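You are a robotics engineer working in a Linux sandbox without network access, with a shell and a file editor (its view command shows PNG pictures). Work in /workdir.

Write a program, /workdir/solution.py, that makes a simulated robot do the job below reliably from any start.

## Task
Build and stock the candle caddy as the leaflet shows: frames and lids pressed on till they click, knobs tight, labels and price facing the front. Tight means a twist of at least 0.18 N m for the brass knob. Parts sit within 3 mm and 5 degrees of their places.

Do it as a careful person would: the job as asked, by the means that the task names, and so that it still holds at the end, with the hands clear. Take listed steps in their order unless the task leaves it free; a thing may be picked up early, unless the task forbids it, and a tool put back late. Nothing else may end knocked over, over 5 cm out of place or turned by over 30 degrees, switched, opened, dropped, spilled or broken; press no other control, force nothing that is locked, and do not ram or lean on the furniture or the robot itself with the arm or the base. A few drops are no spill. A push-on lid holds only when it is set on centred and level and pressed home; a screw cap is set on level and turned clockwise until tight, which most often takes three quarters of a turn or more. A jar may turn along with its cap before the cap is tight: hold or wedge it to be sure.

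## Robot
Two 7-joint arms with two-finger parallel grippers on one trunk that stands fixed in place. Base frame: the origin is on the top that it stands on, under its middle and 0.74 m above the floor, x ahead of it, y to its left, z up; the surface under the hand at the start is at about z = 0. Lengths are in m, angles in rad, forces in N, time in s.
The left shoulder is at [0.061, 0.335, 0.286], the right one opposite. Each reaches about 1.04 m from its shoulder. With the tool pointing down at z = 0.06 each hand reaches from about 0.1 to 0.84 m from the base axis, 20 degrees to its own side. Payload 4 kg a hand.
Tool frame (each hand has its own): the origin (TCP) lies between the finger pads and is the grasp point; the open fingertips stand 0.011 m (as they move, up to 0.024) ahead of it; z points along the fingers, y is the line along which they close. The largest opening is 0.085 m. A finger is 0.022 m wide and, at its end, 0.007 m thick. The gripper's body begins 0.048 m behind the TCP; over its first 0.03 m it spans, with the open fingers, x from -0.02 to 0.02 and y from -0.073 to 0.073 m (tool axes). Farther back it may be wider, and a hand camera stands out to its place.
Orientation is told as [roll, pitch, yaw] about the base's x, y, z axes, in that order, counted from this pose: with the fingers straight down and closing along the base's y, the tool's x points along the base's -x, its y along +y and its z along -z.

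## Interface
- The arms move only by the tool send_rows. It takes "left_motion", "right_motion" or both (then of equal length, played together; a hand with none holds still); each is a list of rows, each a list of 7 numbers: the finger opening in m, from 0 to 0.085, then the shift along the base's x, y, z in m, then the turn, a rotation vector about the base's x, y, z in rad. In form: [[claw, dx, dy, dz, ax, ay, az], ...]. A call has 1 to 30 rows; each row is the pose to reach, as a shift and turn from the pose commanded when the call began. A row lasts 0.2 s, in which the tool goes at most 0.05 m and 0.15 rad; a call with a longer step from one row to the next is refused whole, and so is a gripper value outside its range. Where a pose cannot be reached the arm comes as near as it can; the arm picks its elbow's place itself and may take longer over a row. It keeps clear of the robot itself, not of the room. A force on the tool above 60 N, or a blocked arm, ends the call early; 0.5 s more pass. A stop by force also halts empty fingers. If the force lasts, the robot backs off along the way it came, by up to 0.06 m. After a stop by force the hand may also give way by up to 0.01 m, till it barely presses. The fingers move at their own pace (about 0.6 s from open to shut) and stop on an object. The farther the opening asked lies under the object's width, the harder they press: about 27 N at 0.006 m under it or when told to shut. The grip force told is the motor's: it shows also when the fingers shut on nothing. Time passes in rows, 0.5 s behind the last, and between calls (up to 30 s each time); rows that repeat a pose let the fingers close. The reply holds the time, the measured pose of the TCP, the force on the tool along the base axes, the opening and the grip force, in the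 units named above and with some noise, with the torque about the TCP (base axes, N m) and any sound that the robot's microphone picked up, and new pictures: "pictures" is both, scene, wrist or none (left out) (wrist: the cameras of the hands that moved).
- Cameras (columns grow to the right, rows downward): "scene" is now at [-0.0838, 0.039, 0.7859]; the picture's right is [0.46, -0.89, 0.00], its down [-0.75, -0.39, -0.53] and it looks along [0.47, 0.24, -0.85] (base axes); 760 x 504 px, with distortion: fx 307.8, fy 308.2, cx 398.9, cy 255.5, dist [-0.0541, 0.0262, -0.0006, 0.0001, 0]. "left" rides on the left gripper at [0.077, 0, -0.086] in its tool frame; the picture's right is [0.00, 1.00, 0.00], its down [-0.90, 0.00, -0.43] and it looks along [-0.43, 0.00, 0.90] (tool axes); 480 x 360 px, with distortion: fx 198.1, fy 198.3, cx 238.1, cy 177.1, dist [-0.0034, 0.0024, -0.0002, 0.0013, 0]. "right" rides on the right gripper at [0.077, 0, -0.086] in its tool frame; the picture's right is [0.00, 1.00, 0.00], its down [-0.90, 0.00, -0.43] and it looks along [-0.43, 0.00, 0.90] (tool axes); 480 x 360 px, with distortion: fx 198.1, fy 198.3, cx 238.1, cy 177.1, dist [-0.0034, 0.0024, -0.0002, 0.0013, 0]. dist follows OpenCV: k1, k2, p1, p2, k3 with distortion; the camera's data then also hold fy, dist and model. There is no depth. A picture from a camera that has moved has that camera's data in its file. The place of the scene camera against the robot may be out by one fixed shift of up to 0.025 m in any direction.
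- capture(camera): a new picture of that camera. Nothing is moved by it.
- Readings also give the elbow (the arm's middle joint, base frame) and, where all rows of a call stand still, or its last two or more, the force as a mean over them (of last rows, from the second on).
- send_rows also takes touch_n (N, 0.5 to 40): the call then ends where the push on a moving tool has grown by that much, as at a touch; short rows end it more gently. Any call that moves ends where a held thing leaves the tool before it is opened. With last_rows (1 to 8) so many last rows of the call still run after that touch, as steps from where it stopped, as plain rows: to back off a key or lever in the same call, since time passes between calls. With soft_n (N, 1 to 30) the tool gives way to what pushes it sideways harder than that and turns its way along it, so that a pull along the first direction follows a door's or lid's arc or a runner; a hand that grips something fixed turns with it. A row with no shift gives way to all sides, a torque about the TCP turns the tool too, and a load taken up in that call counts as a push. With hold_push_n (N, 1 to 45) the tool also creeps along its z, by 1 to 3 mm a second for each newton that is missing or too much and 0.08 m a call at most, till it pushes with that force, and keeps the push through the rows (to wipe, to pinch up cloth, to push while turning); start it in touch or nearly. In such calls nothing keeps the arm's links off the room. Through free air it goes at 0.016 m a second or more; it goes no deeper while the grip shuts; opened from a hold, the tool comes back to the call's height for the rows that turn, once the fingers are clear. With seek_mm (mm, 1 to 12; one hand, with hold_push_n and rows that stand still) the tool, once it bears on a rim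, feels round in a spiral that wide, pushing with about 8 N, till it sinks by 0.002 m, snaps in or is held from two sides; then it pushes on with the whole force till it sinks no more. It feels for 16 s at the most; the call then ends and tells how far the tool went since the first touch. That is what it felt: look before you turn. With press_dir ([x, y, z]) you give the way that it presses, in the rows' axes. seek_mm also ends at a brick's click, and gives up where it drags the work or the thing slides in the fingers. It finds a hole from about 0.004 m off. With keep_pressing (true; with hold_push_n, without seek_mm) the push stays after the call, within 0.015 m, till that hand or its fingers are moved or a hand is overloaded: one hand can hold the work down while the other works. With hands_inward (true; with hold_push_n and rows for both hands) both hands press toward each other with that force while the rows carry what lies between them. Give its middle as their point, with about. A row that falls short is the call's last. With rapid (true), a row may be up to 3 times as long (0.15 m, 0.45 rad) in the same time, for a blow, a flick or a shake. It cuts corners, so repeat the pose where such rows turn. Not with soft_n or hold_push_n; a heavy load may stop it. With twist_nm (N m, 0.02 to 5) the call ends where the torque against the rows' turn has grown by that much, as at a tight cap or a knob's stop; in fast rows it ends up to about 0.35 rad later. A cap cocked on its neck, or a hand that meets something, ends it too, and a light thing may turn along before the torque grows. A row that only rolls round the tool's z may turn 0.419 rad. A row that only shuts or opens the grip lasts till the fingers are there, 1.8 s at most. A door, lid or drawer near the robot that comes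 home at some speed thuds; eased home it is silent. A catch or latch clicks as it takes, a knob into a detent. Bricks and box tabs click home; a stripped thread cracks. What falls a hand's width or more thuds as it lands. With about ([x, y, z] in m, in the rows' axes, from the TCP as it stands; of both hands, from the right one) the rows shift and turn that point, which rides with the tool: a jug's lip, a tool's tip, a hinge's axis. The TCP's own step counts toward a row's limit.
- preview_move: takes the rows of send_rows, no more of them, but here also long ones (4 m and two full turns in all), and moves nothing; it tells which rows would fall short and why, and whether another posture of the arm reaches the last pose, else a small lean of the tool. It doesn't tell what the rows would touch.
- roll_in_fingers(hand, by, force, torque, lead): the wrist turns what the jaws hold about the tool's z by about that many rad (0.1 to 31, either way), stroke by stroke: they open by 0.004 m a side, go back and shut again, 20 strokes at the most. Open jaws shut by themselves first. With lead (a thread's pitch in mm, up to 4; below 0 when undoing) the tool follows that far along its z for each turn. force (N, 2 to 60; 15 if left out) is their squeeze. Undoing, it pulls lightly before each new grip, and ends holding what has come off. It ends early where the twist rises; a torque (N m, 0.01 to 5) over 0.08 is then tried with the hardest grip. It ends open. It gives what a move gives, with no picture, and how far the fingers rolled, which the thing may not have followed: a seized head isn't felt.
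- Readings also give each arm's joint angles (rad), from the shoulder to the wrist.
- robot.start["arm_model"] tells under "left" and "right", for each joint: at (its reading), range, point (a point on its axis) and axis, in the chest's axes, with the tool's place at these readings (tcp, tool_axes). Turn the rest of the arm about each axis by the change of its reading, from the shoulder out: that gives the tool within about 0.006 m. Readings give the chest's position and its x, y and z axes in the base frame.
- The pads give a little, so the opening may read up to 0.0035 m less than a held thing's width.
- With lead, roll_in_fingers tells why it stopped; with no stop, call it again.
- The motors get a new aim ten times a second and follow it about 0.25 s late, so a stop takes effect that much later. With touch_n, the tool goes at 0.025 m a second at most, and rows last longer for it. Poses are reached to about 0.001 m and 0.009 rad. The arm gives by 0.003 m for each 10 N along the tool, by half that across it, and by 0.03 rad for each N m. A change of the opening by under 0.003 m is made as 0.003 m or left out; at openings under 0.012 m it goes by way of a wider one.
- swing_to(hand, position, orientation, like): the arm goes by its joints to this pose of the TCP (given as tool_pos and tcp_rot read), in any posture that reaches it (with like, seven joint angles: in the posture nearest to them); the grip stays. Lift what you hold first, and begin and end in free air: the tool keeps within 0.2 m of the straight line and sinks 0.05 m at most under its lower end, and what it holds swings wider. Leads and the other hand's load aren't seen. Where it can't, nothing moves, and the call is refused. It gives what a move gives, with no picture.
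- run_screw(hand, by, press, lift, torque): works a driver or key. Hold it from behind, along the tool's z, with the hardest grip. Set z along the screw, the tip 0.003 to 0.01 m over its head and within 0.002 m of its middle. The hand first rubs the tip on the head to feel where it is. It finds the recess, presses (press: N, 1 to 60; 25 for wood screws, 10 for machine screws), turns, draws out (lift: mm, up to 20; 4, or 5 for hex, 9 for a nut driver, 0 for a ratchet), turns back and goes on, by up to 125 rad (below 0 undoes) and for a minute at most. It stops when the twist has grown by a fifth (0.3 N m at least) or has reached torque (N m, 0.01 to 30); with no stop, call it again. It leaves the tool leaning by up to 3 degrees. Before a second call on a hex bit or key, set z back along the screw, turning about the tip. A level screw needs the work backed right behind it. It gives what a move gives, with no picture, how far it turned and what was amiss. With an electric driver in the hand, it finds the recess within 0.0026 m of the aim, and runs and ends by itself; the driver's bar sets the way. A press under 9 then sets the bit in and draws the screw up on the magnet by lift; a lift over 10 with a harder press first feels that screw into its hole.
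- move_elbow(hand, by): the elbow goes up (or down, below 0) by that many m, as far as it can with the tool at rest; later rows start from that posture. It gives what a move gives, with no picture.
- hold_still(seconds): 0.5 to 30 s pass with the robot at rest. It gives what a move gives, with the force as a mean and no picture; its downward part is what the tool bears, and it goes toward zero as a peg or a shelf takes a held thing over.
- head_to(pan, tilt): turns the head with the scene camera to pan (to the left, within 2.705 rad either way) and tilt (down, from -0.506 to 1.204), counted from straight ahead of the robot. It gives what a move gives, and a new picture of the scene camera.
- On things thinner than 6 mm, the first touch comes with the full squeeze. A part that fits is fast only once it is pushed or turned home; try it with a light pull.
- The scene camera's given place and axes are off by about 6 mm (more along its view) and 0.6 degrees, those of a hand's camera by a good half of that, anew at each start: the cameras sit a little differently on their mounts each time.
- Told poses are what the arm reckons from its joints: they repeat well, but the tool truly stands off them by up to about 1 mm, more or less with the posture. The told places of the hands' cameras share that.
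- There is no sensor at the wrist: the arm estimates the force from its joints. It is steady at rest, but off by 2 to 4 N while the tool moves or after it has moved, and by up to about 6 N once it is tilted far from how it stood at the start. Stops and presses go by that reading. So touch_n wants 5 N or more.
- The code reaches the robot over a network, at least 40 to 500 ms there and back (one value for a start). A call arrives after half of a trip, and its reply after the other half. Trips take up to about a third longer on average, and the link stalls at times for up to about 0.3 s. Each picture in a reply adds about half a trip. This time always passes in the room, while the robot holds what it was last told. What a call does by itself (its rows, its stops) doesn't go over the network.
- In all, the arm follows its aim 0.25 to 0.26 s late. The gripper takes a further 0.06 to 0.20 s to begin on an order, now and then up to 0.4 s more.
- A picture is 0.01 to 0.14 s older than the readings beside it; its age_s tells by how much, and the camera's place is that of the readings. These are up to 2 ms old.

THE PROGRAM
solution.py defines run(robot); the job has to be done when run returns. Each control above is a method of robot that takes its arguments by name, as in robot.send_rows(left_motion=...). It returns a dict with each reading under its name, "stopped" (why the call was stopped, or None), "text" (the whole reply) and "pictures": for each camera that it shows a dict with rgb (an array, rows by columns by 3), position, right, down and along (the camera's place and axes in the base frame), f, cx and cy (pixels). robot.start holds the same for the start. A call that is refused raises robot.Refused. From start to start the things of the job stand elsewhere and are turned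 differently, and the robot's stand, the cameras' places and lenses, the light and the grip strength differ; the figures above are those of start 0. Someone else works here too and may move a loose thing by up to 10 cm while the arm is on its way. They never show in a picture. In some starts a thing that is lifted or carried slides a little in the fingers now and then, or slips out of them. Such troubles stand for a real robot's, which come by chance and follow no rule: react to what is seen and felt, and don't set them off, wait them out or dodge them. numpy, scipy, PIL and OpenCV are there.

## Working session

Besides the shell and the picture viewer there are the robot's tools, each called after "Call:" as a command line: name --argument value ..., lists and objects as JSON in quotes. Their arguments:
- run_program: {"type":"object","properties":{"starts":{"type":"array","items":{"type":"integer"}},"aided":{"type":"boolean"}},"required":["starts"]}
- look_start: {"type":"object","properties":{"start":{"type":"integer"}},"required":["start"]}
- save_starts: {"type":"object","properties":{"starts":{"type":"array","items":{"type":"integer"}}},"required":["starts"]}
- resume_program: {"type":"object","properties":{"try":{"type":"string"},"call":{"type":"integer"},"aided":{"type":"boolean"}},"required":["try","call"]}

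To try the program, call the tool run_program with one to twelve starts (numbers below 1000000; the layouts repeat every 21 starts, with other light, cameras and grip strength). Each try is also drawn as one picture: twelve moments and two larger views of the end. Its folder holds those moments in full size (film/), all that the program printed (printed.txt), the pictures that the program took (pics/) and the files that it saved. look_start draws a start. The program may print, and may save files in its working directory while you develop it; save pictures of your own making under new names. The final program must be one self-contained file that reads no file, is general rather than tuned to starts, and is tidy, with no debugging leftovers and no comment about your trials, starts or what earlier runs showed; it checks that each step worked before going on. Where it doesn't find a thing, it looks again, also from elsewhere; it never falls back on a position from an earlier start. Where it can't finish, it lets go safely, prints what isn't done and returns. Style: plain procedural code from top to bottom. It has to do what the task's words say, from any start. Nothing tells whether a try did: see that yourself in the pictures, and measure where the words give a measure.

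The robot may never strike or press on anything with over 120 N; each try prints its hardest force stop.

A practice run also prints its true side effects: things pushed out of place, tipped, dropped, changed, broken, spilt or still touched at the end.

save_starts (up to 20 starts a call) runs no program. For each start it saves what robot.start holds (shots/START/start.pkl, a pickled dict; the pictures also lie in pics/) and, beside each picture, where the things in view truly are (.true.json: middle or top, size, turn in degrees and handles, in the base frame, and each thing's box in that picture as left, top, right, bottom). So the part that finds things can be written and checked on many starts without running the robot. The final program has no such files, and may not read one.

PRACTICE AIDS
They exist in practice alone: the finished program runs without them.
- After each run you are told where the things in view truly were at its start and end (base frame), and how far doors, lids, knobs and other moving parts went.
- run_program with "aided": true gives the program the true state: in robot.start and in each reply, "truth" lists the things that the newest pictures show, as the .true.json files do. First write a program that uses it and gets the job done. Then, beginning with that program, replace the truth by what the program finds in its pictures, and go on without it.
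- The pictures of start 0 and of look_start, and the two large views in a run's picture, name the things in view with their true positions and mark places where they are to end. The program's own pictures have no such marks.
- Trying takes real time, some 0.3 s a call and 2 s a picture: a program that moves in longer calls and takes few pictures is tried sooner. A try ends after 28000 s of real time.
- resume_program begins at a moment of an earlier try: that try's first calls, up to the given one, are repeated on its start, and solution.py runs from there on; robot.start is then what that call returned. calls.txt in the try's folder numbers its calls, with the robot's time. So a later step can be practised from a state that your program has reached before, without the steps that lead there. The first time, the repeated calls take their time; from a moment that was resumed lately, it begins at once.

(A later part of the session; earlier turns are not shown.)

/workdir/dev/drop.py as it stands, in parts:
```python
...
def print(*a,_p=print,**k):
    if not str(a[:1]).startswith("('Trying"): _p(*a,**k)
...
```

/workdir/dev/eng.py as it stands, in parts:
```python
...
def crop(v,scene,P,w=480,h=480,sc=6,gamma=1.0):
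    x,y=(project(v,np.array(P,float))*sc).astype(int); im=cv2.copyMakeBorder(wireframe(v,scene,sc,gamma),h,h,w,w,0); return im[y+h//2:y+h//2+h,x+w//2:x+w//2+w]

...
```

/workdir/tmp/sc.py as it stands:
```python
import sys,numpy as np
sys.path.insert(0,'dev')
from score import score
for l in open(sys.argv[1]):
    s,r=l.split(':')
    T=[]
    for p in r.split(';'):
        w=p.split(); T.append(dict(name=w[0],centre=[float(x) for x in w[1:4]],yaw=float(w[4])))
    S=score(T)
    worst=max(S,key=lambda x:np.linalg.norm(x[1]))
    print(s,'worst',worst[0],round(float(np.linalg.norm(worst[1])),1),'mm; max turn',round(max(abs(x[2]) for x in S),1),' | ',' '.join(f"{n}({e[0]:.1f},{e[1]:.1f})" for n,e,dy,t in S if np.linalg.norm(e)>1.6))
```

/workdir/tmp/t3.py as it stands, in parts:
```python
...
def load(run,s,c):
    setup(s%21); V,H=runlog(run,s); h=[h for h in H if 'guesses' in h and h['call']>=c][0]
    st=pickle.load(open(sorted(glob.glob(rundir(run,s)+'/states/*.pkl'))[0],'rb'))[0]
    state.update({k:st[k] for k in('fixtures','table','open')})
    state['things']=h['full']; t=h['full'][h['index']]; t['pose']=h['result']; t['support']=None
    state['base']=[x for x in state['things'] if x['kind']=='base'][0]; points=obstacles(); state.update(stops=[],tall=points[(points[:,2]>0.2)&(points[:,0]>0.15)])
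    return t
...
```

Call:
run_program --starts '[173,174,175,176,177,178,179,180,181,185,186,187]'

```text
start 173: the program ran to its end; ended at 1315 s after 597 calls; force stops 0; side effects: none; picture: runs/054_start173/film.png
truly, at the start (base frame, m): caddy base middle [0.389, 0.217, 0.018], turned 100.0 degrees; upper tier middle [0.543, 0.264, 0.014], turned 89.0 degrees; wooden handle bar middle [0.212, 0.377, 0.008], turned 81.0 degrees; small brown candle middle [0.446, 0.468, 0.031], turned 122.0 degrees; small green candle middle [0.424, 0.551, 0.031], turned 35.0 degrees; small brown candle middle [0.458, 0.66, 0.031], turned 179.0 degrees; small green candle middle [0.323, 0.476, 0.031], turned 147.0 degrees; small brown candle middle [0.303, 0.567, 0.031], turned -72.0 degrees; chalk price sign middle [0.563, 0.663, 0.023], turned 64.0 degrees; end frame middle [0.25, -0.143, 0.131], turned 78.0 degrees; brass knob middle [0.574, 0.48, 0.012], turned 71.0 degrees; end frame middle [0.268, -0.055, 0.131], turned 78.0 degrees; brass knob middle [0.58, 0.563, 0.012], turned 98.0 degrees; small candle lid middle [0.532, 0.029, 0.009], turned 85.0 degrees; small candle lid middle [0.572, -0.061, 0.009], turned -93.0 degrees; small candle lid middle [0.445, -0.191, 0.009], turned 85.0 degrees
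truly, at the end (base frame, m): caddy base middle [0.389, 0.217, 0.018], turned 100.0 degrees; upper tier middle [0.383, 0.215, 0.142], turned 100.0 degrees; wooden handle bar middle [0.382, 0.215, 0.242], turned -80.0 degrees; small brown candle middle [0.397, 0.131, 0.043], turned 100.0 degrees; small green candle middle [0.392, 0.166, 0.162], turned 100.0 degrees; small brown candle middle [0.373, 0.265, 0.162], turned 100.0 degrees; small green candle middle [0.382, 0.215, 0.043], turned 100.0 degrees; small brown candle middle [0.367, 0.299, 0.043], turned 99.0 degrees; chalk price sign middle [0.439, 0.225, 0.025], turned 100.0 degrees; end frame middle [0.357, 0.358, 0.137], turned 100.0 degrees; brass knob middle [0.408, 0.073, 0.262], turned -5.0 degrees; end frame middle [0.408, 0.073, 0.137], turned 100.0 degrees; brass knob middle [0.357, 0.358, 0.262], turned -159.0 degrees; small candle lid middle [0.382, 0.215, 0.077], turned 95.0 degrees; small candle lid middle [0.392, 0.166, 0.196], turned -84.0 degrees; small candle lid middle [0.373, 0.265, 0.196], turned 141.0 degrees
The caddy is built and stocked.

start 174: the program ran to its end; ended at 1730 s after 769 calls; force stops 0; side effects: none; picture: runs/054_start174/film.png
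truly, at the start (base frame, m): caddy base middle [0.252, 0.19, 0.018], turned 92.0 degrees; upper tier middle [0.41, 0.184, 0.014], turned 84.0 degrees; wooden handle bar middle [0.147, 0.177, 0.008], turned -88.0 degrees; small brown candle middle [0.281, 0.428, 0.031], turned 132.0 degrees; small green candle middle [0.198, 0.389, 0.031], turned -104.0 degrees; small brown candle middle [0.271, 0.645, 0.031], turned 124.0 degrees; small green candle middle [0.204, 0.461, 0.031], turned 78.0 degrees; chalk price sign middle [0.357, 0.632, 0.023], turned 68.0 degrees; end frame middle [0.119, -0.178, 0.131], turned 97.0 degrees; brass knob middle [0.416, 0.433, 0.012], turned 79.0 degrees; end frame middle [0.108, -0.088, 0.131], turned 97.0 degrees; brass knob middle [0.296, 0.536, 0.012], turned 81.0 degrees; small candle lid middle [0.393, -0.048, 0.009], turned 86.0 degrees; small candle lid middle [0.379, -0.121, 0.009], turned 97.0 degrees; small candle lid middle [0.419, -0.204, 0.009], turned -46.0 degrees; small candle lid middle [0.246, -0.081, 0.009], turned 64.0 degrees
truly, at the end (base frame, m): caddy base middle [0.252, 0.19, 0.018], turned 92.0 degrees; upper tier middle [0.246, 0.19, 0.142], turned 92.0 degrees; wooden handle bar middle [0.246, 0.19, 0.242], turned 92.0 degrees; small brown candle middle [0.243, 0.274, 0.043], turned 92.0 degrees; small green candle middle [0.246, 0.189, 0.043], turned 92.0 degrees; small brown candle middle [0.249, 0.104, 0.043], turned 92.0 degrees; small green candle middle [0.248, 0.141, 0.162], turned 92.0 degrees; small brown candle middle [0.245, 0.24, 0.162], turned 92.0 degrees; chalk price sign middle [0.303, 0.191, 0.025], turned 92.0 degrees; end frame middle [0.241, 0.334, 0.137], turned -88.0 degrees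; brass knob middle [0.25, 0.044, 0.262], turned 130.0 degrees; end frame middle [0.25, 0.044, 0.137], turned 92.0 degrees; brass knob middle [0.241, 0.334, 0.262], turned -159.0 degrees; small candle lid middle [0.246, 0.189, 0.077], turned 89.0 degrees; small candle lid middle [0.243, 0.274, 0.077], turned 100.0 degrees; small candle lid middle [0.245, 0.24, 0.196], turned -16.0 degrees
Trying again: the bar has shifted in the fingers
Trying again: the bar has shifted in the fingers
Trying again: the bar has shifted in the fingers
The caddy is built and stocked.

start 175: the program ran to its end; ended at 1528 s after 594 calls; force stops 0; side effects: none; picture: runs/054_start175/film.png
truly, at the start (base frame, m): caddy base middle [0.37, 0.24, 0.018], turned 94.0 degrees; upper tier middle [0.555, 0.257, 0.014], turned 99.0 degrees; wooden handle bar middle [0.232, 0.228, 0.008], turned 104.0 degrees; small brown candle middle [0.445, 0.456, 0.031], turned -89.0 degrees; small green candle middle [0.458, 0.556, 0.031], turned 45.0 degrees; small brown candle middle [0.318, 0.701, 0.031], turned -44.0 degrees; small green candle middle [0.271, 0.505, 0.031], turned 101.0 degrees; small brown candle middle [0.354, 0.574, 0.031], turned 173.0 degrees; chalk price sign middle [0.557, 0.619, 0.023], turned 59.0 degrees; end frame middle [0.303, -0.16, 0.131], turned 117.0 degrees; brass knob middle [0.596, 0.455, 0.012], turned 111.0 degrees; end frame middle [0.262, -0.08, 0.131], turned 117.0 degrees; brass knob middle [0.544, 0.462, 0.012], turned 69.0 degrees; small candle lid middle [0.491, 0.05, 0.009], turned 94.0 degrees; small candle lid middle [0.568, -0.063, 0.009], turned 49.0 degrees; small candle lid middle [0.543, -0.188, 0.009], turned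 95.0 degrees
truly, at the end (base frame, m): caddy base middle [0.37, 0.239, 0.018], turned 94.0 degrees; upper tier middle [0.363, 0.24, 0.142], turned 94.0 degrees; wooden handle bar middle [0.364, 0.238, 0.242], turned 94.0 degrees; small brown candle middle [0.37, 0.154, 0.043], turned 93.0 degrees; small green candle middle [0.363, 0.239, 0.043], turned 94.0 degrees; small brown candle middle [0.361, 0.289, 0.162], turned 95.0 degrees; small green candle middle [0.367, 0.189, 0.162], turned 94.0 degrees; small brown candle middle [0.357, 0.324, 0.043], turned 94.0 degrees; chalk price sign middle [0.42, 0.243, 0.025], turned 94.0 degrees; end frame middle [0.353, 0.383, 0.137], turned -86.0 degrees; brass knob middle [0.353, 0.383, 0.262], turned -104.0 degrees; end frame middle [0.374, 0.094, 0.137], turned 94.0 degrees; brass knob middle [0.374, 0.094, 0.262], turned -12.0 degrees; small candle lid middle [0.363, 0.239, 0.077], turned 97.0 degrees; small candle lid middle [0.357, 0.324, 0.077], turned 78.0 degrees; small candle lid middle [0.361, 0.289, 0.196], turned 122.0 degrees
The caddy is built and stocked.

start 176: the program ran to its end; ended at 1271 s after 567 calls; force stops 0; side effects: none; picture: runs/054_start176/film.png
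truly, at the start (base frame, m): caddy base middle [0.356, 0.227, 0.018], turned 90.0 degrees; upper tier middle [0.551, 0.293, 0.014], turned 88.0 degrees; wooden handle bar middle [0.181, 0.273, 0.008], turned 90.0 degrees; small brown candle middle [0.443, 0.49, 0.031], turned 150.0 degrees; small green candle middle [0.434, 0.573, 0.031], turned 48.0 degrees; small brown candle middle [0.453, 0.664, 0.031], turned 78.0 degrees; small green candle middle [0.232, 0.536, 0.031], turned 94.0 degrees; small brown candle middle [0.333, 0.518, 0.031], turned 169.0 degrees; chalk price sign middle [0.526, 0.695, 0.023], turned 101.0 degrees; end frame middle [0.195, -0.064, 0.131], turned 82.0 degrees; brass knob middle [0.53, 0.482, 0.012], turned 91.0 degrees; end frame middle [0.208, 0.025, 0.131], turned 82.0 degrees; brass knob middle [0.526, 0.561, 0.012], turned -129.0 degrees; small candle lid middle [0.462, 0.13, 0.009], turned 101.0 degrees; small candle lid middle [0.501, 0.056, 0.009], turned 81.0 degrees; small candle lid middle [0.566, -0.065, 0.009], turned 110.0 degrees
truly, at the end (base frame, m): caddy base middle [0.356, 0.227, 0.018], turned 90.0 degrees; upper tier middle [0.348, 0.226, 0.142], turned 91.0 degrees; wooden handle bar middle [0.348, 0.226, 0.242], turned 90.0 degrees; small brown candle middle [0.35, 0.141, 0.043], turned 91.0 degrees; small green candle middle [0.349, 0.226, 0.043], turned 90.0 degrees; small brown candle middle [0.348, 0.276, 0.162], turned 91.0 degrees; small green candle middle [0.348, 0.176, 0.162], turned 92.0 degrees; small brown candle middle [0.349, 0.311, 0.043], turned 91.0 degrees; chalk price sign middle [0.406, 0.227, 0.025], turned 91.0 degrees; end frame middle [0.348, 0.372, 0.137], turned 90.0 degrees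; brass knob middle [0.35, 0.082, 0.262], turned 5.0 degrees; end frame middle [0.35, 0.082, 0.137], turned 90.0 degrees; brass knob middle [0.348, 0.372, 0.262], turned -168.0 degrees; small candle lid middle [0.35, 0.141, 0.077], turned 102.0 degrees; small candle lid middle [0.349, 0.311, 0.077], turned 104.0 degrees; small candle lid middle [0.348, 0.276, 0.196], turned 134.0 degrees
The caddy is built and stocked.

start 177: the program ran to its end; ended at 1778 s after 715 calls; force stops 0; side effects: none; picture: runs/054_start177/film.png
truly, at the start (base frame, m): caddy base middle [0.356, 0.222, 0.018], turned -100.0 degrees; upper tier middle [0.51, 0.236, 0.014], turned 90.0 degrees; wooden handle bar middle [0.171, 0.199, 0.008], turned 86.0 degrees; small brown candle middle [0.375, 0.44, 0.031], turned 125.0 degrees; small green candle middle [0.392, 0.529, 0.031], turned 52.0 degrees; small brown candle middle [0.405, 0.649, 0.031], turned 67.0 degrees; small green candle middle [0.253, 0.444, 0.031], turned 77.0 degrees; small brown candle middle [0.244, 0.541, 0.031], turned 115.0 degrees; chalk price sign middle [0.501, 0.583, 0.023], turned 120.0 degrees; end frame middle [0.246, -0.194, 0.131], turned 114.0 degrees; brass knob middle [0.535, 0.429, 0.012], turned 96.0 degrees; end frame middle [0.209, -0.111, 0.131], turned 114.0 degrees; brass knob middle [0.486, 0.439, 0.012], turned 67.0 degrees; small candle lid middle [0.51, -0.007, 0.009], turned 98.0 degrees; small candle lid middle [0.525, -0.11, 0.009], turned 102.0 degrees; small candle lid middle [0.427, -0.224, 0.009], turned 83.0 degrees
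truly, at the end (base frame, m): caddy base middle [0.356, 0.222, 0.018], turned -100.0 degrees; upper tier middle [0.362, 0.221, 0.142], turned 80.0 degrees; wooden handle bar middle [0.362, 0.221, 0.242], turned 80.0 degrees; small brown candle middle [0.376, 0.305, 0.043], turned -101.0 degrees; small green candle middle [0.362, 0.222, 0.043], turned -98.0 degrees; small brown candle middle [0.351, 0.172, 0.162], turned -100.0 degrees; small green candle middle [0.369, 0.271, 0.162], turned -101.0 degrees; small brown candle middle [0.349, 0.137, 0.043], turned -100.0 degrees; chalk price sign middle [0.305, 0.231, 0.025], turned -100.0 degrees; end frame middle [0.337, 0.078, 0.137], turned 80.0 degrees; brass knob middle [0.337, 0.078, 0.262], turned 66.0 degrees; end frame middle [0.388, 0.363, 0.137], turned -100.0 degrees; brass knob middle [0.388, 0.363, 0.262], turned 58.0 degrees; small candle lid middle [0.362, 0.222, 0.077], turned 112.0 degrees; small candle lid middle [0.369, 0.271, 0.196], turned 135.0 degrees; small candle lid middle [0.351, 0.172, 0.196], turned 93.0 degrees
Trying again: the green candle is not where it was
The caddy is built and stocked.

start 178: the program ran to its end; ended at 1512 s after 565 calls; force stops 0; side effects: none; picture: runs/054_start178/film.png
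truly, at the start (base frame, m): caddy base middle [0.297, 0.232, 0.018], turned 80.0 degrees; upper tier middle [0.449, 0.277, 0.014], turned 92.0 degrees; wooden handle bar middle [0.161, 0.358, 0.008], turned -88.0 degrees; small brown candle middle [0.342, 0.488, 0.031], turned 136.0 degrees; small green candle middle [0.315, 0.57, 0.031], turned 59.0 degrees; small brown candle middle [0.356, 0.686, 0.031], turned 116.0 degrees; small green candle middle [0.262, 0.451, 0.031], turned 62.0 degrees; small brown candle middle [0.232, 0.581, 0.031], turned 143.0 degrees; chalk price sign middle [0.477, 0.678, 0.023], turned 59.0 degrees; end frame middle [0.248, -0.095, 0.131], turned 119.0 degrees; brass knob middle [0.463, 0.481, 0.012], turned -115.0 degrees; end frame middle [0.204, -0.016, 0.131], turned 119.0 degrees; brass knob middle [0.493, 0.576, 0.012], turned 119.0 degrees; small candle lid middle [0.457, 0.056, 0.009], turned 77.0 degrees; small candle lid middle [0.427, -0.045, 0.009], turned 98.0 degrees; small candle lid middle [0.445, -0.192, 0.009], turned 86.0 degrees
truly, at the end (base frame, m): caddy base middle [0.297, 0.232, 0.018], turned 80.0 degrees; upper tier middle [0.291, 0.234, 0.142], turned 80.0 degrees; wooden handle bar middle [0.291, 0.234, 0.242], turned -100.0 degrees; small brown candle middle [0.275, 0.149, 0.043], turned 81.0 degrees; small green candle middle [0.282, 0.185, 0.162], turned 80.0 degrees; small brown candle middle [0.299, 0.284, 0.162], turned 80.0 degrees; small green candle middle [0.29, 0.233, 0.043], turned 81.0 degrees; small brown candle middle [0.305, 0.317, 0.043], turned 81.0 degrees; chalk price sign middle [0.347, 0.223, 0.025], turned 80.0 degrees; end frame middle [0.315, 0.376, 0.137], turned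 -100.0 degrees; brass knob middle [0.265, 0.091, 0.262], turned -143.0 degrees; end frame middle [0.265, 0.091, 0.137], turned 80.0 degrees; brass knob middle [0.315, 0.376, 0.262], turned 71.0 degrees; small candle lid middle [0.29, 0.233, 0.077], turned 89.0 degrees; small candle lid middle [0.305, 0.317, 0.077], turned 157.0 degrees; small candle lid middle [0.299, 0.284, 0.196], turned 121.0 degrees
The caddy is built and stocked.

start 179: the program ran to its end; ended at 1468 s after 635 calls; force stops 0; side effects: none; picture: runs/054_start179/film.png
truly, at the start (base frame, m): caddy base middle [0.344, 0.206, 0.018], turned -79.0 degrees; upper tier middle [0.516, 0.232, 0.014], turned 95.0 degrees; wooden handle bar middle [0.205, 0.206, 0.008], turned 82.0 degrees; small brown candle middle [0.386, 0.424, 0.031], turned 137.0 degrees; small green candle middle [0.367, 0.584, 0.031], turned 41.0 degrees; small brown candle middle [0.394, 0.673, 0.031], turned 76.0 degrees; small green candle middle [0.279, 0.463, 0.031], turned 88.0 degrees; small brown candle middle [0.25, 0.554, 0.031], turned 165.0 degrees; chalk price sign middle [0.531, 0.683, 0.023], turned 85.0 degrees; end frame middle [0.262, -0.114, 0.131], turned 75.0 degrees; brass knob middle [0.482, 0.482, 0.012], turned 69.0 degrees; end frame middle [0.286, -0.027, 0.131], turned 75.0 degrees; brass knob middle [0.451, 0.571, 0.012], turned 119.0 degrees; small candle lid middle [0.539, 0.024, 0.009], turned 95.0 degrees; small candle lid middle [0.476, -0.051, 0.009], turned 85.0 degrees; small candle lid middle [0.441, -0.194, 0.009], turned 78.0 degrees
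truly, at the end (base frame, m): caddy base middle [0.344, 0.205, 0.018], turned -78.0 degrees; upper tier middle [0.351, 0.206, 0.142], turned 102.0 degrees; wooden handle bar middle [0.351, 0.207, 0.242], turned 101.0 degrees; small brown candle middle [0.334, 0.29, 0.043], turned -77.0 degrees; small green candle middle [0.35, 0.206, 0.043], turned -79.0 degrees; small brown candle middle [0.361, 0.157, 0.162], turned -78.0 degrees; small green candle middle [0.342, 0.255, 0.162], turned -77.0 degrees; small brown candle middle [0.367, 0.123, 0.043], turned -78.0 degrees; chalk price sign middle [0.294, 0.196, 0.025], turned -79.0 degrees; end frame middle [0.379, 0.065, 0.137], turned 101.0 degrees; brass knob middle [0.322, 0.349, 0.262], turned 39.0 degrees; end frame middle [0.322, 0.349, 0.137], turned 102.0 degrees; brass knob middle [0.379, 0.065, 0.262], turned 68.0 degrees; small candle lid middle [0.35, 0.206, 0.077], turned 105.0 degrees; small candle lid middle [0.367, 0.123, 0.077], turned 96.0 degrees; small candle lid middle [0.361, 0.157, 0.196], turned 109.0 degrees
The caddy is built and stocked.

start 180: the program ran to its end; ended at 1311 s after 584 calls; force stops 0; side effects: none; picture: runs/054_start180/film.png
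truly, at the start (base frame, m): caddy base middle [0.403, 0.223, 0.018], turned 96.0 degrees; upper tier middle [0.549, 0.275, 0.014], turned 89.0 degrees; wooden handle bar middle [0.233, 0.236, 0.008], turned 84.0 degrees; small brown candle middle [0.434, 0.487, 0.031], turned 136.0 degrees; small green candle middle [0.458, 0.58, 0.031], turned 177.0 degrees; small brown candle middle [0.406, 0.675, 0.031], turned 117.0 degrees; small green candle middle [0.333, 0.514, 0.031], turned 81.0 degrees; small brown candle middle [0.319, 0.656, 0.031], turned 171.0 degrees; chalk price sign middle [0.569, 0.688, 0.023], turned 111.0 degrees; end frame middle [0.329, -0.088, 0.131], turned 119.0 degrees; brass knob middle [0.502, 0.465, 0.012], turned 98.0 degrees; end frame middle [0.285, -0.01, 0.131], turned 119.0 degrees; brass knob middle [0.527, 0.574, 0.012], turned 71.0 degrees; small candle lid middle [0.528, 0.035, 0.009], turned 95.0 degrees; small candle lid middle [0.563, -0.062, 0.009], turned -175.0 degrees; small candle lid middle [0.454, -0.189, 0.009], turned -150.0 degrees
truly, at the end (base frame, m): caddy base middle [0.403, 0.222, 0.018], turned 97.0 degrees; upper tier middle [0.398, 0.221, 0.142], turned 97.0 degrees; wooden handle bar middle [0.397, 0.22, 0.242], turned 97.0 degrees; small brown candle middle [0.406, 0.137, 0.043], turned 97.0 degrees; small green candle middle [0.405, 0.171, 0.162], turned 97.0 degrees; small brown candle middle [0.394, 0.27, 0.162], turned 97.0 degrees; small green candle middle [0.397, 0.221, 0.043], turned 97.0 degrees; small brown candle middle [0.387, 0.305, 0.043], turned 97.0 degrees; chalk price sign middle [0.454, 0.228, 0.025], turned 97.0 degrees; end frame middle [0.38, 0.366, 0.137], turned 96.0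 degrees; brass knob middle [0.414, 0.077, 0.262], turned 38.0 degrees; end frame middle [0.414, 0.077, 0.137], turned 96.0 degrees; brass knob middle [0.38, 0.365, 0.262], turned -168.0 degrees; small candle lid middle [0.397, 0.221, 0.077], turned 111.0 degrees; small candle lid middle [0.405, 0.171, 0.196], turned -158.0 degrees; small candle lid middle [0.394, 0.27, 0.196], turned -121.0 degrees
The caddy is built and stocked.

start 181: the program ran to its end; ended at 1884 s after 772 calls; force stops 0; side effects: none; picture: runs/054_start181/film.png
truly, at the start (base frame, m): caddy base middle [0.288, 0.211, 0.018], turned -81.0 degrees; upper tier middle [0.463, 0.222, 0.014], turned 83.0 degrees; wooden handle bar middle [0.157, 0.223, 0.008], turned 83.0 degrees; small brown candle middle [0.324, 0.483, 0.031], turned 157.0 degrees; small green candle middle [0.336, 0.577, 0.031], turned 42.0 degrees; small brown candle middle [0.336, 0.659, 0.031], turned 117.0 degrees; small green candle middle [0.192, 0.519, 0.031], turned 56.0 degrees; small brown candle middle [0.229, 0.644, 0.031], turned 9.0 degrees; chalk price sign middle [0.458, 0.686, 0.023], turned 95.0 degrees; end frame middle [0.194, -0.128, 0.131], turned 86.0 degrees; brass knob middle [0.467, 0.488, 0.012], turned 86.0 degrees; end frame middle [0.2, -0.038, 0.131], turned 86.0 degrees; brass knob middle [0.427, 0.581, 0.012], turned 7.0 degrees; small candle lid middle [0.438, 0.017, 0.009], turned 88.0 degrees; small candle lid middle [0.443, -0.063, 0.009], turned 102.0 degrees; small candle lid middle [0.375, -0.188, 0.009], turned 148.0 degrees
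truly, at the end (base frame, m): caddy base middle [0.288, 0.21, 0.018], turned -81.0 degrees; upper tier middle [0.296, 0.212, 0.142], turned 99.0 degrees; wooden handle bar middle [0.296, 0.212, 0.242], turned 99.0 degrees; small brown candle middle [0.282, 0.295, 0.043], turned -79.0 degrees; small green candle middle [0.295, 0.212, 0.043], turned -81.0 degrees; small brown candle middle [0.303, 0.163, 0.162], turned -81.0 degrees; small green candle middle [0.288, 0.261, 0.162], turned -81.0 degrees; small brown candle middle [0.309, 0.127, 0.043], turned -81.0 degrees; chalk price sign middle [0.239, 0.203, 0.025], turned -80.0 degrees; end frame middle [0.318, 0.068, 0.137], turned 99.0 degrees; brass knob middle [0.272, 0.355, 0.262], turned 52.0 degrees; end frame middle [0.272, 0.355, 0.137], turned 99.0 degrees; brass knob middle [0.318, 0.068, 0.262], turned -49.0 degrees; small candle lid middle [0.282, 0.295, 0.077], turned -171.0 degrees; small candle lid middle [0.309, 0.127, 0.077], turned 108.0 degrees; small candle lid middle [0.303, 0.163, 0.196], turned 179.0 degrees
Trying again: the bar has shifted in the fingers
Trying again: the bar has shifted in the fingers
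Trying again: the bar has shifted in the fingers
Trying again: the bar has shifted in the fingers
Trying again: the fingers have missed the bar
The caddy is built and stocked.

start 185: the program ran to its end; ended at 1393 s after 611 calls; force stops 0; side effects: none; picture: runs/054_start185/film.png
truly, at the start (base frame, m): caddy base middle [0.41, 0.238, 0.018], turned 94.0 degrees; upper tier middle [0.569, 0.303, 0.014], turned -91.0 degrees; wooden handle bar middle [0.254, 0.232, 0.008], turned 83.0 degrees; small brown candle middle [0.438, 0.45, 0.031], turned 138.0 degrees; small green candle middle [0.459, 0.548, 0.031], turned 22.0 degrees; small brown candle middle [0.367, 0.699, 0.031], turned 146.0 degrees; small green candle middle [0.313, 0.466, 0.031], turned 26.0 degrees; small brown candle middle [0.37, 0.615, 0.031], turned 135.0 degrees; chalk price sign middle [0.459, 0.722, 0.023], turned 66.0 degrees; end frame middle [0.319, -0.126, 0.131], turned 95.0 degrees; brass knob middle [0.526, 0.492, 0.012], turned 99.0 degrees; end frame middle [0.311, -0.036, 0.131], turned 95.0 degrees; brass knob middle [0.577, 0.516, 0.012], turned -3.0 degrees; small candle lid middle [0.582, 0.015, 0.009], turned 95.0 degrees; small candle lid middle [0.53, -0.081, 0.009], turned 90.0 degrees; small candle lid middle [0.532, -0.165, 0.009], turned 123.0 degrees
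truly, at the end (base frame, m): caddy base middle [0.41, 0.238, 0.018], turned 94.0 degrees; upper tier middle [0.404, 0.238, 0.142], turned -86.0 degrees; wooden handle bar middle [0.404, 0.238, 0.242], turned 94.0 degrees; small brown candle middle [0.41, 0.154, 0.043], turned 95.0 degrees; small green candle middle [0.407, 0.188, 0.162], turned 94.0 degrees; small brown candle middle [0.4, 0.289, 0.162], turned 94.0 degrees; small green candle middle [0.402, 0.237, 0.043], turned 95.0 degrees; small brown candle middle [0.397, 0.322, 0.043], turned 94.0 degrees; chalk price sign middle [0.461, 0.242, 0.025], turned 94.0 degrees; end frame middle [0.392, 0.382, 0.137], turned 94.0 degrees; brass knob middle [0.414, 0.093, 0.262], turned 16.0 degrees; end frame middle [0.414, 0.093, 0.137], turned 94.0 degrees; brass knob middle [0.392, 0.382, 0.262], turned 118.0 degrees; small candle lid middle [0.402, 0.237, 0.077], turned 112.0 degrees; small candle lid middle [0.407, 0.188, 0.196], turned 85.0 degrees; small candle lid middle [0.4, 0.289, 0.196], turned 150.0 degrees
The caddy is built and stocked.

start 186: the program ran to its end; ended at 1809 s after 752 calls; force stops 0; side effects: none; picture: runs/054_start186/film.png
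truly, at the start (base frame, m): caddy base middle [0.355, 0.26, 0.018], turned -82.0 degrees; upper tier middle [0.492, 0.376, 0.014], turned 92.0 degrees; wooden handle bar middle [0.189, 0.257, 0.008], turned -69.0 degrees; small brown candle middle [0.346, 0.498, 0.031], turned 40.0 degrees; small green candle middle [0.335, 0.586, 0.031], turned -2.0 degrees; small brown candle middle [0.342, 0.691, 0.031], turned 103.0 degrees; small green candle middle [0.194, 0.49, 0.031], turned 174.0 degrees; chalk price sign middle [0.473, 0.667, 0.023], turned 90.0 degrees; end frame middle [0.162, -0.057, 0.131], turned 85.0 degrees; brass knob middle [0.423, 0.464, 0.012], turned 97.0 degrees; end frame middle [0.17, 0.033, 0.131], turned 85.0 degrees; brass knob middle [0.408, 0.581, 0.012], turned 52.0 degrees; small candle lid middle [0.485, 0.033, 0.009], turned 76.0 degrees; small candle lid middle [0.482, -0.056, 0.009], turned 83.0 degrees; small candle lid middle [0.433, -0.144, 0.009], turned 62.0 degrees; small candle lid middle [0.297, -0.01, 0.009], turned 121.0 degrees
truly, at the end (base frame, m): caddy base middle [0.355, 0.26, 0.018], turned -82.0 degrees; upper tier middle [0.364, 0.26, 0.142], turned 98.0 degrees; wooden handle bar middle [0.363, 0.262, 0.242], turned -82.0 degrees; small brown candle middle [0.351, 0.345, 0.043], turned -81.0 degrees; small green candle middle [0.363, 0.261, 0.043], turned -83.0 degrees; small brown candle middle [0.371, 0.21, 0.162], turned -83.0 degrees; small green candle middle [0.357, 0.31, 0.162], turned -81.0 degrees; small brown candle middle [0.374, 0.178, 0.043], turned -80.0 degrees; chalk price sign middle [0.305, 0.253, 0.025], turned -81.0 degrees; end frame middle [0.383, 0.118, 0.137], turned 98.0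 degrees; brass knob middle [0.342, 0.405, 0.262], turned 134.0 degrees; end frame middle [0.342, 0.405, 0.137], turned 98.0 degrees; brass knob middle [0.383, 0.118, 0.262], turned 43.0 degrees; small candle lid middle [0.351, 0.345, 0.077], turned 107.0 degrees; small candle lid middle [0.374, 0.178, 0.077], turned 93.0 degrees; small candle lid middle [0.371, 0.21, 0.196], turned 92.0 degrees
Trying again: the fingers have missed the bar
Trying again: the fingers have missed the bar
Trying again: the bar is not where it was
Trying again: the bar is not where it was
The caddy is built and stocked.

start 187: the program ran to its end; ended at 1813 s after 761 calls; force stops 0; side effects: none; picture: runs/054_start187/film.png
truly, at the start (base frame, m): caddy base middle [0.299, 0.249, 0.018], turned 93.0 degrees; upper tier middle [0.436, 0.251, 0.014], turned 83.0 degrees; wooden handle bar middle [0.169, 0.209, 0.008], turned 96.0 degrees; small brown candle middle [0.307, 0.479, 0.031], turned 136.0 degrees; small green candle middle [0.329, 0.578, 0.031], turned 49.0 degrees; small brown candle middle [0.331, 0.671, 0.031], turned 105.0 degrees; small green candle middle [0.23, 0.478, 0.031], turned 78.0 degrees; small brown candle middle [0.239, 0.608, 0.031], turned 141.0 degrees; chalk price sign middle [0.461, 0.625, 0.023], turned 93.0 degrees; end frame middle [0.162, -0.121, 0.131], turned 92.0 degrees; brass knob middle [0.485, 0.477, 0.012], turned -40.0 degrees; end frame middle [0.16, -0.031, 0.131], turned 92.0 degrees; brass knob middle [0.472, 0.537, 0.012], turned 56.0 degrees; small candle lid middle [0.439, 0.041, 0.009], turned -2.0 degrees; small candle lid middle [0.44, -0.063, 0.009], turned -145.0 degrees; small candle lid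 middle [0.341, -0.206, 0.009], turned 88.0 degrees
truly, at the end (base frame, m): caddy base middle [0.299, 0.249, 0.018], turned 93.0 degrees; upper tier middle [0.292, 0.25, 0.142], turned 93.0 degrees; wooden handle bar middle [0.292, 0.249, 0.242], turned 93.0 degrees; small brown candle middle [0.296, 0.165, 0.043], turned 93.0 degrees; small green candle middle [0.293, 0.2, 0.162], turned 93.0 degrees; small brown candle middle [0.289, 0.3, 0.162], turned 94.0 degrees; small green candle middle [0.293, 0.247, 0.043], turned 93.0 degrees; small brown candle middle [0.288, 0.333, 0.043], turned 93.0 degrees; chalk price sign middle [0.349, 0.252, 0.025], turned 94.0 degrees; end frame middle [0.285, 0.394, 0.137], turned -88.0 degrees; brass knob middle [0.299, 0.104, 0.262], turned -126.0 degrees; end frame middle [0.299, 0.104, 0.137], turned 92.0 degrees; brass knob middle [0.285, 0.394, 0.262], turned 130.0 degrees; small candle lid middle [0.293, 0.247, 0.077], turned 23.0 degrees; small candle lid middle [0.293, 0.2, 0.196], turned -141.0 degrees; small candle lid middle [0.289, 0.3, 0.196], turned 137.0 degrees
Trying again: the brown candle is not where it was
Trying again: the green candle has slipped out
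Trying again: the knob has slipped out
The caddy is built and stocked.
```

```bash
cd /workdir && cat > tmp/end054.txt <<'E'
173: base .389 .217 .018 100; tier .383 .215 .142 100; bar .382 .215 .242 -80; brown .397 .131 .043 100; green .392 .166 .162 100; brown .373 .265 .162 100; green .382 .215 .043 100; brown .367 .299 .043 99; sign .439 .225 .025 100; frame .357 .358 .137 100; knob .408 .073 .262 0; frame .408 .073 .137 100; knob .357 .358 .262 0
174: base .252 .19 .018 92; tier .246 .19 .142 92; bar .246 .19 .242 92; brown .243 .274 .043 92; green .246 .189 .043 92; brown .249 .104 .043 92; green .248 .141 .162 92; brown .245 .24 .162 92; sign .303 .191 .025 92; frame .241 .334 .137 -88; knob .25 .044 .262 0; frame .25 .044 .137 92; knob .241 .334 .262 0
175: base .37 .239 .018 94; tier .363 .24 .142 94; bar .364 .238 .242 94; brown .37 .154 .043 93; green .363 .239 .043 94; brown .361 .289 .162 95; green .367 .189 .162 94; brown .357 .324 .043 94; sign .42 .243 .025 94; frame .353 .383 .137 -86; knob .353 .383 .262 0; frame .374 .094 .137 94; knob .374 .094 .262 0
176: base .356 .227 .018 90; tier .348 .226 .142 91; bar .348 .226 .242 90; brown .35 .141 .043 91; green .349 .226 .043 90; brown .348 .276 .162 91; green .348 .176 .162 92; brown .349 .311 .043 91; sign .406 .227 .025 91; frame .348 .372 .137 90; knob .35 .082 .262 5; frame .35 .082 .137 90; knob .348 .372 .262 0
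177: base .356 .222 .018 -100; tier .362 .221 .142 80; bar .362 .221 .242 80; brown .376 .305 .043 -101; green .362 .222 .043 -98; brown .351 .172 .162 -100; green .369 .271 .162 -101; brown .349 .137 .043 -100; sign .305 .231 .025 -100; frame .337 .078 .137 80; knob .337 .078 .262 66; frame .388 .363 .137 -100; knob .388 .363 .262 58
178: base .297 .232 .018 80; tier .291 .234 .142 80; bar .291 .234 .242 -100; brown .275 .149 .043 81; green .282 .185 .162 80; brown .299 .284 .162 80; green .29 .233 .043 81; brown .305 .317 .043 81; sign .347 .223 .025 80; frame .315 .376 .137 -100; knob .265 .091 .262 0; frame .265 .091 .137 80; knob .315 .376 .262 71
179: base .344 .205 .018 -78; tier .351 .206 .142 102; bar .351 .207 .242 101; brown .334 .29 .043 -77; green .35 .206 .043 -79; brown .361 .157 .162 -78; green .342 .255 .162 -77; brown .367 .123 .043 -78; sign .294 .196 .025 -79; frame .379 .065 .137 101; knob .322 .349 .262 39; frame .322 .349 .137 102; knob .379 .065 .262 68
180: base .403 .222 .018 97; tier .398 .221 .142 97; bar .397 .22 .242 97; brown .406 .137 .043 97; green .405 .171 .162 97; brown .394 .27 .162 97; green .397 .221 .043 97; brown .387 .305 .043 97; sign .454 .228 .025 97; frame .38 .366 .137 96; knob .414 .077 .262 38; frame .414 .077 .137 96; knob .38 .365 .262 0
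181: base .288 .21 .018 -81; tier .296 .212 .142 99; bar .296 .212 .242 99; brown .282 .295 .043 -79; green .295 .212 .043 -81; brown .303 .163 .162 -81; green .288 .261 .162 -81; brown .309 .127 .043 -81; sign .239 .203 .025 -80; frame .318 .068 .137 99; knob .272 .355 .262 52; frame .272 .355 .137 99; knob .318 .068 .262 -49
185: base .41 .238 .018 94; tier .404 .238 .142 -86; bar .404 .238 .242 94; brown .41 .154 .043 95; green .407 .188 .162 94; brown .4 .289 .162 94; green .402 .237 .043 95; brown .397 .322 .043 94; sign .461 .242 .025 94; frame .392 .382 .137 94; knob .414 .093 .262 16; frame .414 .093 .137 94; knob .392 .382 .262 118
186: base .355 .26 .018 -82; tier .364 .26 .142 98; bar .363 .262 .242 -82; brown .351 .345 .043 -81; green .363 .261 .043 -83; brown .371 .21 .162 -83; green .357 .31 .162 -81; brown .374 .178 .043 -80; sign .305 .253 .025 -81; frame .383 .118 .137 98; knob .342 .405 .262 134; frame .342 .405 .137 98; knob .383 .118 .262 43
187: base .299 .249 .018 93; tier .292 .25 .142 93; bar .292 .249 .242 93; brown .296 .165 .043 93; green .293 .2 .162 93; brown .289 .3 .162 94; green .293 .247 .043 93; brown .288 .333 .043 93; sign .349 .252 .025 94; frame .285 .394 .137 -88; knob .299 .104 .262 0; frame .299 .104 .137 92; knob .285 .394 .262 130
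E
python3 tmp/sc.py tmp/end054.txt
python3 - <<'E'
from PIL import Image, ImageDraw
import glob
S=[173,174,175,176,177,178,179,180,181,185,186,187]
W=Image.new('RGB',(4*400,3*300))
for i,s in enumerate(S):
    f=sorted(glob.glob(f'/workdir/runs/054_start{s}/film/11_*.png'))[0]
    im=Image.open(f)
    c=im.crop((200,70,480,280)).resize((400,300),Image.LANCZOS)
    ImageDraw.Draw(c).text((4,4),str(s),fill='yellow')
    W.paste(c,((i%4)*400,(i//4)*300))
W.save('/workdir/tmp/ends054.png')
E
for s in 174 181 186; do ls runs/054_start$s/pics/*.png | sed 's|.*/||;s/eft.png//;s/ight.png//' | tail -75 | tr '\n' ' '; echo; done
```

```text
173 worst brown 1.0 mm; max turn 1.1  |  
174 worst green 2.0 mm; max turn 0.2  |  green(1.7,-1.2)
175 worst tier 1.5 mm; max turn 1.2  |  
176 worst green 1.7 mm; max turn 1.6  |  green(-1.0,1.4)
177 worst brown 2.9 mm; max turn 2.1  |  brown(-0.4,-1.7) brown(-0.1,-2.9) green(-0.7,-2.6)
178 worst brown 1.4 mm; max turn 1.0  |  
179 worst green 1.5 mm; max turn 1.7  |  
180 worst brown 3.3 mm; max turn 0.7  |  brown(-1.4,-3.0) green(-1.0,-2.4)
181 worst tier 1.2 mm; max turn 1.9  |  
185 worst brown 1.8 mm; max turn 0.6  |  brown(1.6,-0.9)
186 worst brown 2.4 mm; max turn 1.9  |  brown(2.0,1.3) green(1.1,1.6) tier(1.6,1.5)
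187 worst green 2.1 mm; max turn 1.2  |  green(1.1,1.4) green(-1.9,-0.9)
386_l 390_l 396_l 409_l 412_l 415_l 420_l 425_l 430_l 437_l 450_l 453_l 458_l 462_l 472_l 476_l 479_l 482_l 485_l 488_l 492_l 496_l 501_l 507_l 510_l 516_l 522_l 526_l 530_l 533_l 538_l 543_l 552_l 556_l 559_l 565_l 568_l 572_l 576_l 583_l 588_l 592_l 599_l 605_l 612_l 621_l 626_l 630_l 637_l 643_l 650_l 653_l 658_l 662_l 668_l 677_l 681_l 684_l 687_l 690_l 694_l 697_l 701_l 705_l 750_l 754_l 758_l 761_l 766_l 771_l 811_l 814_l 818_l 822_l 828_l 
369_l 374_l 380_l 384_l 388_l 391_l 394_l 398_l 404_l 410_l 415_l 419_l 423_l 430_l 437_l 447_l 452_l 456_l 460_l 466_l 474_l 483_l 486_l 489_l 493_l 498_l 503_l 510_l 516_l 521_l 528_l 535_l 539_l 543_l 551_l 554_l 559_l 563_l 571_l 578_l 582_l 586_l 595_l 598_l 603_l 608_l 611_l 615_l 619_l 628_l 631_l 635_l 640_l 644_l 647_l 651_l 656_l 660_l 706_l 710_l 713_l 717_l 721_l 726_l 771_l 775_l 780_l 785_l 797_r 801_r 807_r 814_r 821_l 826_l 831_l 
375_l 378_l 382_l 385_l 389_l 396_l 402_l 405_l 411_l 414_l 417_l 421_l 426_l 433_l 436_l 440_l 444_l 451_l 459_l 464_l 468_l 472_l 478_l 486_l 495_l 506_l 509_l 512_l 519_l 524_l 527_l 536_l 539_l 542_l 545_l 548_l 552_l 555_l 559_l 562_l 569_r 573_r 580_l 583_l 587_l 590_l 599_r 604_r 609_r 614_r 627_r 632_r 637_l 640_l 644_l 647_l 651_l 655_l 692_l 698_l 701_l 704_l 708_l 712_l 751_l 755_l 759_l 766_l 776_r 782_r 786_r 793_r 800_l 805_l 812_l 
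```

View /workdir/tmp/ends054.png

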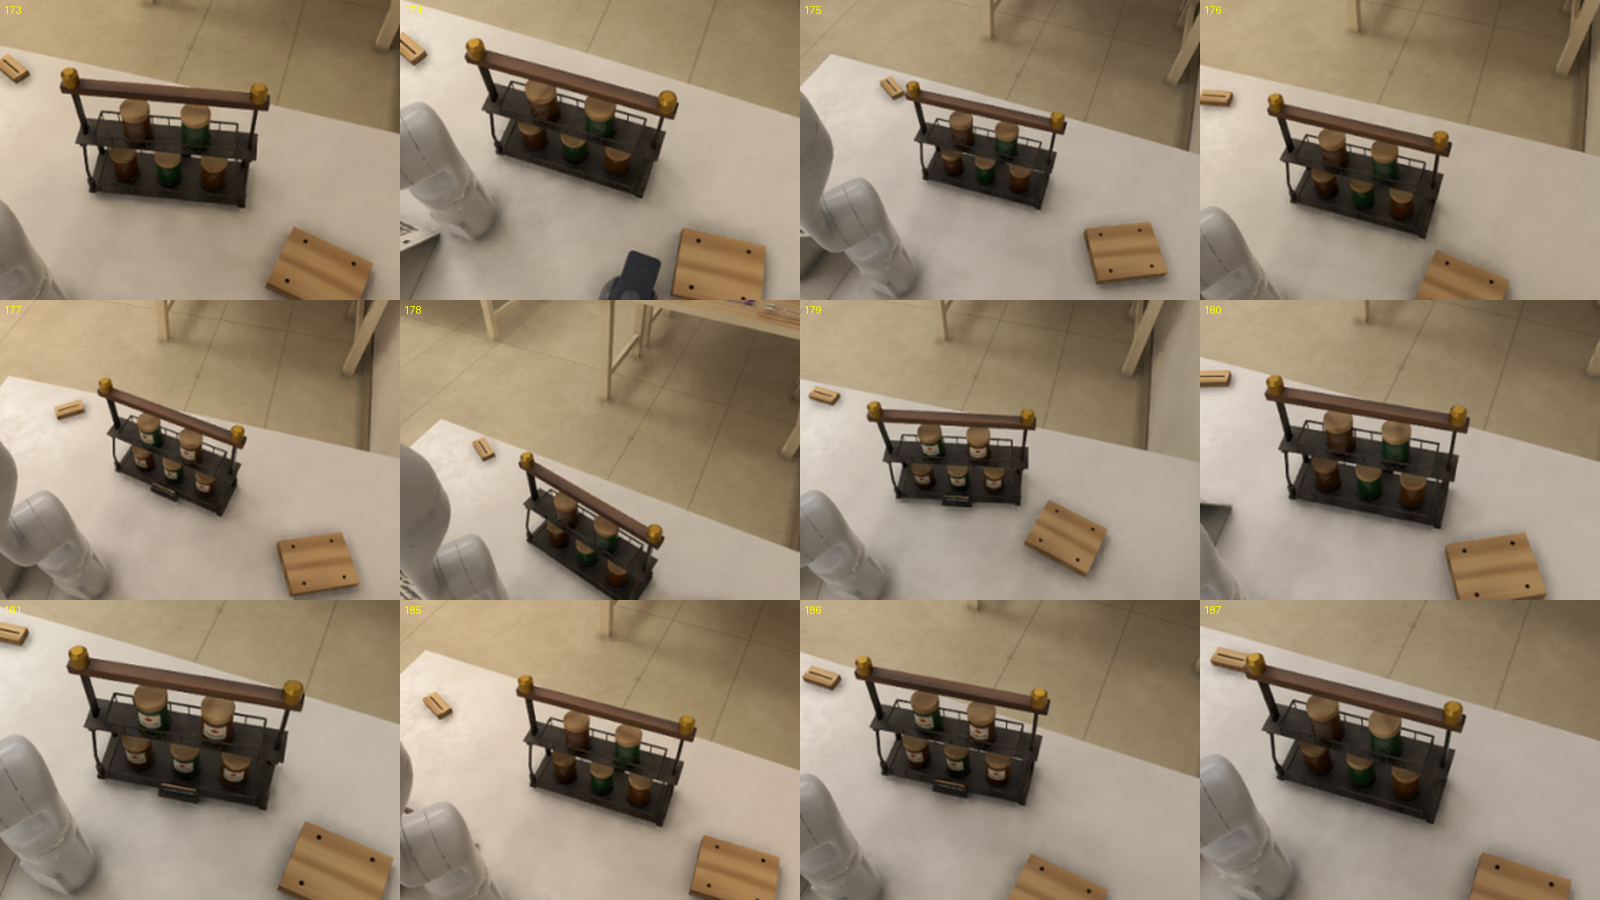

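```bash
cd /workdir && cat > tmp/upper.py <<'E'
import glob,re,pickle,numpy as np
np.set_printoptions(precision=1,suppress=True,linewidth=220)
rows=[]
for f in sorted(glob.glob('runs/04[3459]_start*/log.txt')+glob.glob('runs/053_start*/log.txt')):
    V,H=pickle.load(open(f[:-7]+'views.pkl','rb'))
    L=open(f).read()
    if 'FAILED' in L or 'install sign' not in L: continue
    marks=[(m[1],int(m[2])) for m in re.finditer(r'== install (\w+)(?: candle)? call (\d+)',L)]
    cb=[c for k,c in marks if k=='bar'][0]; ck=[c for k,c in marks if k=='knob'][0]
    B=[t for v in V for t in v['truth'] if t['name']=='caddy base'][-1]
    F=[[t for t in v['truth'] if t['name']=='end frame'] for v in V]; F=[x for x in F if len(x)==2][-1]
    yaw=np.radians(B['yaw']); ex=np.array([np.cos(yaw),np.sin(yaw)]); d=np.array(F[0]['centre'][:2])-F[1]['centre'][:2]; d/=np.linalg.norm(d); ex=d*np.sign(d@ex); ey=np.array([-ex[1],ex[0]])
    o=(np.array(B['centre'][:2])+0.007*ey+F[0]['centre'][:2]+np.array(F[1]['centre'][:2]))/3
    def at(name,call,x):
        for v in V[::-1]:
            if v['call']<=call:
                for t in v['truth']:
                    if name in t['name'] and 'lid' not in t['name'] and t['centre'][2]>0.13 and t['centre'][2]<0.17:
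                        c=np.array(t['centre'][:2])-o; return 1000*np.array([c@ex,c@ey])-(x,0)
        return np.array([np.nan]*2)
    st=[np.r_[at('tier',c,0),at('green',c,-50),at('brown',c,50)] for c in(cb,ck+12,9999)]
    # the program's own belief before the bar
    v=[v for v in V if v['call']>cb][0]; P=dict()
    for k,p in v['things']:
        if k=='base' or k=='tier' or ('candle' in k and p[2,3]>0.1): P[k]=p
    bel=np.concatenate([1000*(np.linalg.inv(P['base'])@P[k])[:2,3]-(x,0) for k,x in(('tier',0),('green candle',-50),('brown candle',50))])
    rows.append((f[5:17],bel,*st))
    if np.abs(st[2][2:]).max()>1.8: print(f[5:17],'belief',bel,'before bar',st[0],'end',st[2])
A=np.array([r[1:] for r in rows]); print(len(A),'order: tier xy, green xy, brown xy')
for i,n in enumerate(('belief','before bar','after bar','end')): print(n,'mean',np.nanmean(A[:,i],0).round(2),'sd',' '.join('%.2f'%x for x in np.nanstd(A[:,i],0)))
print('truth-belief sd',' '.join('%.2f'%x for x in np.nanstd(A[:,1]-A[:,0],0)),'mean',np.nanmean(A[:,1]-A[:,0],0))
print('end-before sd',' '.join('%.2f'%x for x in np.nanstd(A[:,3]-A[:,1],0)),' after bar-before',' '.join('%.2f'%x for x in np.nanstd(A[:,2]-A[:,1],0)))
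for i in(1,3):
    R=A[:,i,2:]-np.tile(A[:,i,:2],2); print('rel tier sd',' '.join('%.2f'%x for x in np.nanstd(R,0)))
E
python3 tmp/upper.py
```

```text
043_start101 belief [ 0.1 -0.2 -1.3 -1.   0.3  0.5] before bar [ 1.1 -1.1 -0.1 -1.2  1.3  0.1] end [ 1.2 -0.1 -0.1 -2.2  1.3  0.1]
043_start107 belief [-0.7 -0.3  0.4  0.8 -0.4 -1.7] before bar [-0.  -1.3  1.  -0.2  0.  -2.5] end [-0.  -1.3  1.  -0.2  0.  -2.5]
043_start110 belief [-1.   0.9 -2.   0.5 -0.5  1.9] before bar [-0.8  0.5 -2.6  0.6 -0.8  1.8] end [-0.8  0.5 -2.6  0.6 -0.8  1.8]
043_start111 belief [-1.4 -0.3 -1.   0.2 -1.5 -0.4] before bar [-1.3 -1.3 -0.3  0.2 -2.3 -0.8] end [-1.3 -0.3 -1.2  1.3 -2.2  0.2]
044_start122 belief [-0.  -0.5  0.5 -0.1  0.  -0.6] before bar [ 1.1 -1.1  2.  -0.3  1.3 -0.9] end [ 1.1 -1.1  2.  -0.3  1.3 -0.9]
044_start123 belief [-0.3  1.1  0.5  0.8 -0.4 -0.7] before bar [ 0.3 -0.   1.8 -0.  -0.5 -2.2] end [ 0.3 -0.   1.8 -0.  -0.5 -2.2]
045_start135 belief [-0.5  0.8 -1.2 -1.  -0.1 -0.4] before bar [-1.6 -2.6 -1.1 -4.3 -0.8 -2.7] end [-0.  -0.3 -0.5 -2.2 -0.  -1.5]
049_start140 belief [ 0.8  0.2 -0.1 -0.2  1.2  0.4] before bar [ 1.1 -0.   1.1  0.4  2.1  0.6] end [1.1 1.  1.1 0.4 2.1 1.6]
049_start144 belief [-0.1  0.4 -0.5 -1.1  0.1  0. ] before bar [ 0.2 -1.   0.6 -1.8 -0.3 -1.2] end [ 0.2 -1.   0.6 -1.8 -0.3 -1.2]
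049_start145 belief [ 0.3  0.9 -0.1  1.4  0.7  1.1] before bar [-0.5  1.  -0.5  2.4 -0.4  1.6] end [-0.5  1.  -0.5  2.4 -0.4  1.6]
049_start148 belief [ 0.9  1.2 -0.   0.4  1.   1.9] before bar [0.5 1.7 0.5 1.3 1.2 3.2] end [0.5 1.7 0.5 1.3 1.2 3.2]
053_start20/ belief [-1.1 -0.4 -1.2  0.5 -0.5  0.5] before bar [-2.  -1.4 -2.1 -0.6 -2.  -0.2] end [-2.  -0.4 -2.1  0.4 -2.1  0.8]
48 order: tier xy, green xy, brown xy
belief mean [-0.2  0.3 -0.3  0.4 -0.   0.4] sd 0.72 0.54 0.80 0.72 0.56 0.77
before bar mean [-0.1 -0.5  0.3 -0.1 -0.  -0.1] sd 0.92 0.95 1.03 1.18 0.99 1.19
after bar mean [-0.1 -0.5  0.3 -0.1 -0.  -0.1] sd 0.92 0.95 1.03 1.18 0.99 1.19
end mean [-0.  -0.1  0.3  0.1 -0.   0.1] sd 0.92 0.70 1.07 0.93 0.91 1.10
truth-belief sd 0.65 0.67 0.62 0.76 0.67 0.65 mean [ 0.2 -0.8  0.6 -0.5 -0.  -0.5]
end-before sd 0.37 0.72 0.32 0.83 0.44 0.71  after bar-before 0.00 0.00 0.00 0.00 0.00 0.00
rel tier sd 0.79 0.79 0.72 0.96
rel tier sd 0.81 0.84 0.67 0.86
```

```bash
cd /workdir && python3 - <<'E'
from PIL import Image, ImageDraw
import glob
sel=[('174',n) for n in (538,543,552,556,559,565,568,572,576,583)]+[('181',n) for n in (516,521,528,535,539,543,551,554,559,563)]+[('186',n) for n in (509,512,519,524,527,536,555,559,562,569)]
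W=Image.new('RGB',(5*320,6*240))
for i,(s,n) in enumerate(sel):
    f=glob.glob(f'runs/054_start{s}/pics/{n}_*.png')[0]
    im=Image.open(f).resize((320,240),Image.LANCZOS)
    ImageDraw.Draw(im).text((4,4),f'{s} {n}',fill='red')
    W.paste(im,((i%5)*320,(i//5)*240))
W.save('tmp/bars.png')
E
```

```text
(no output)
```

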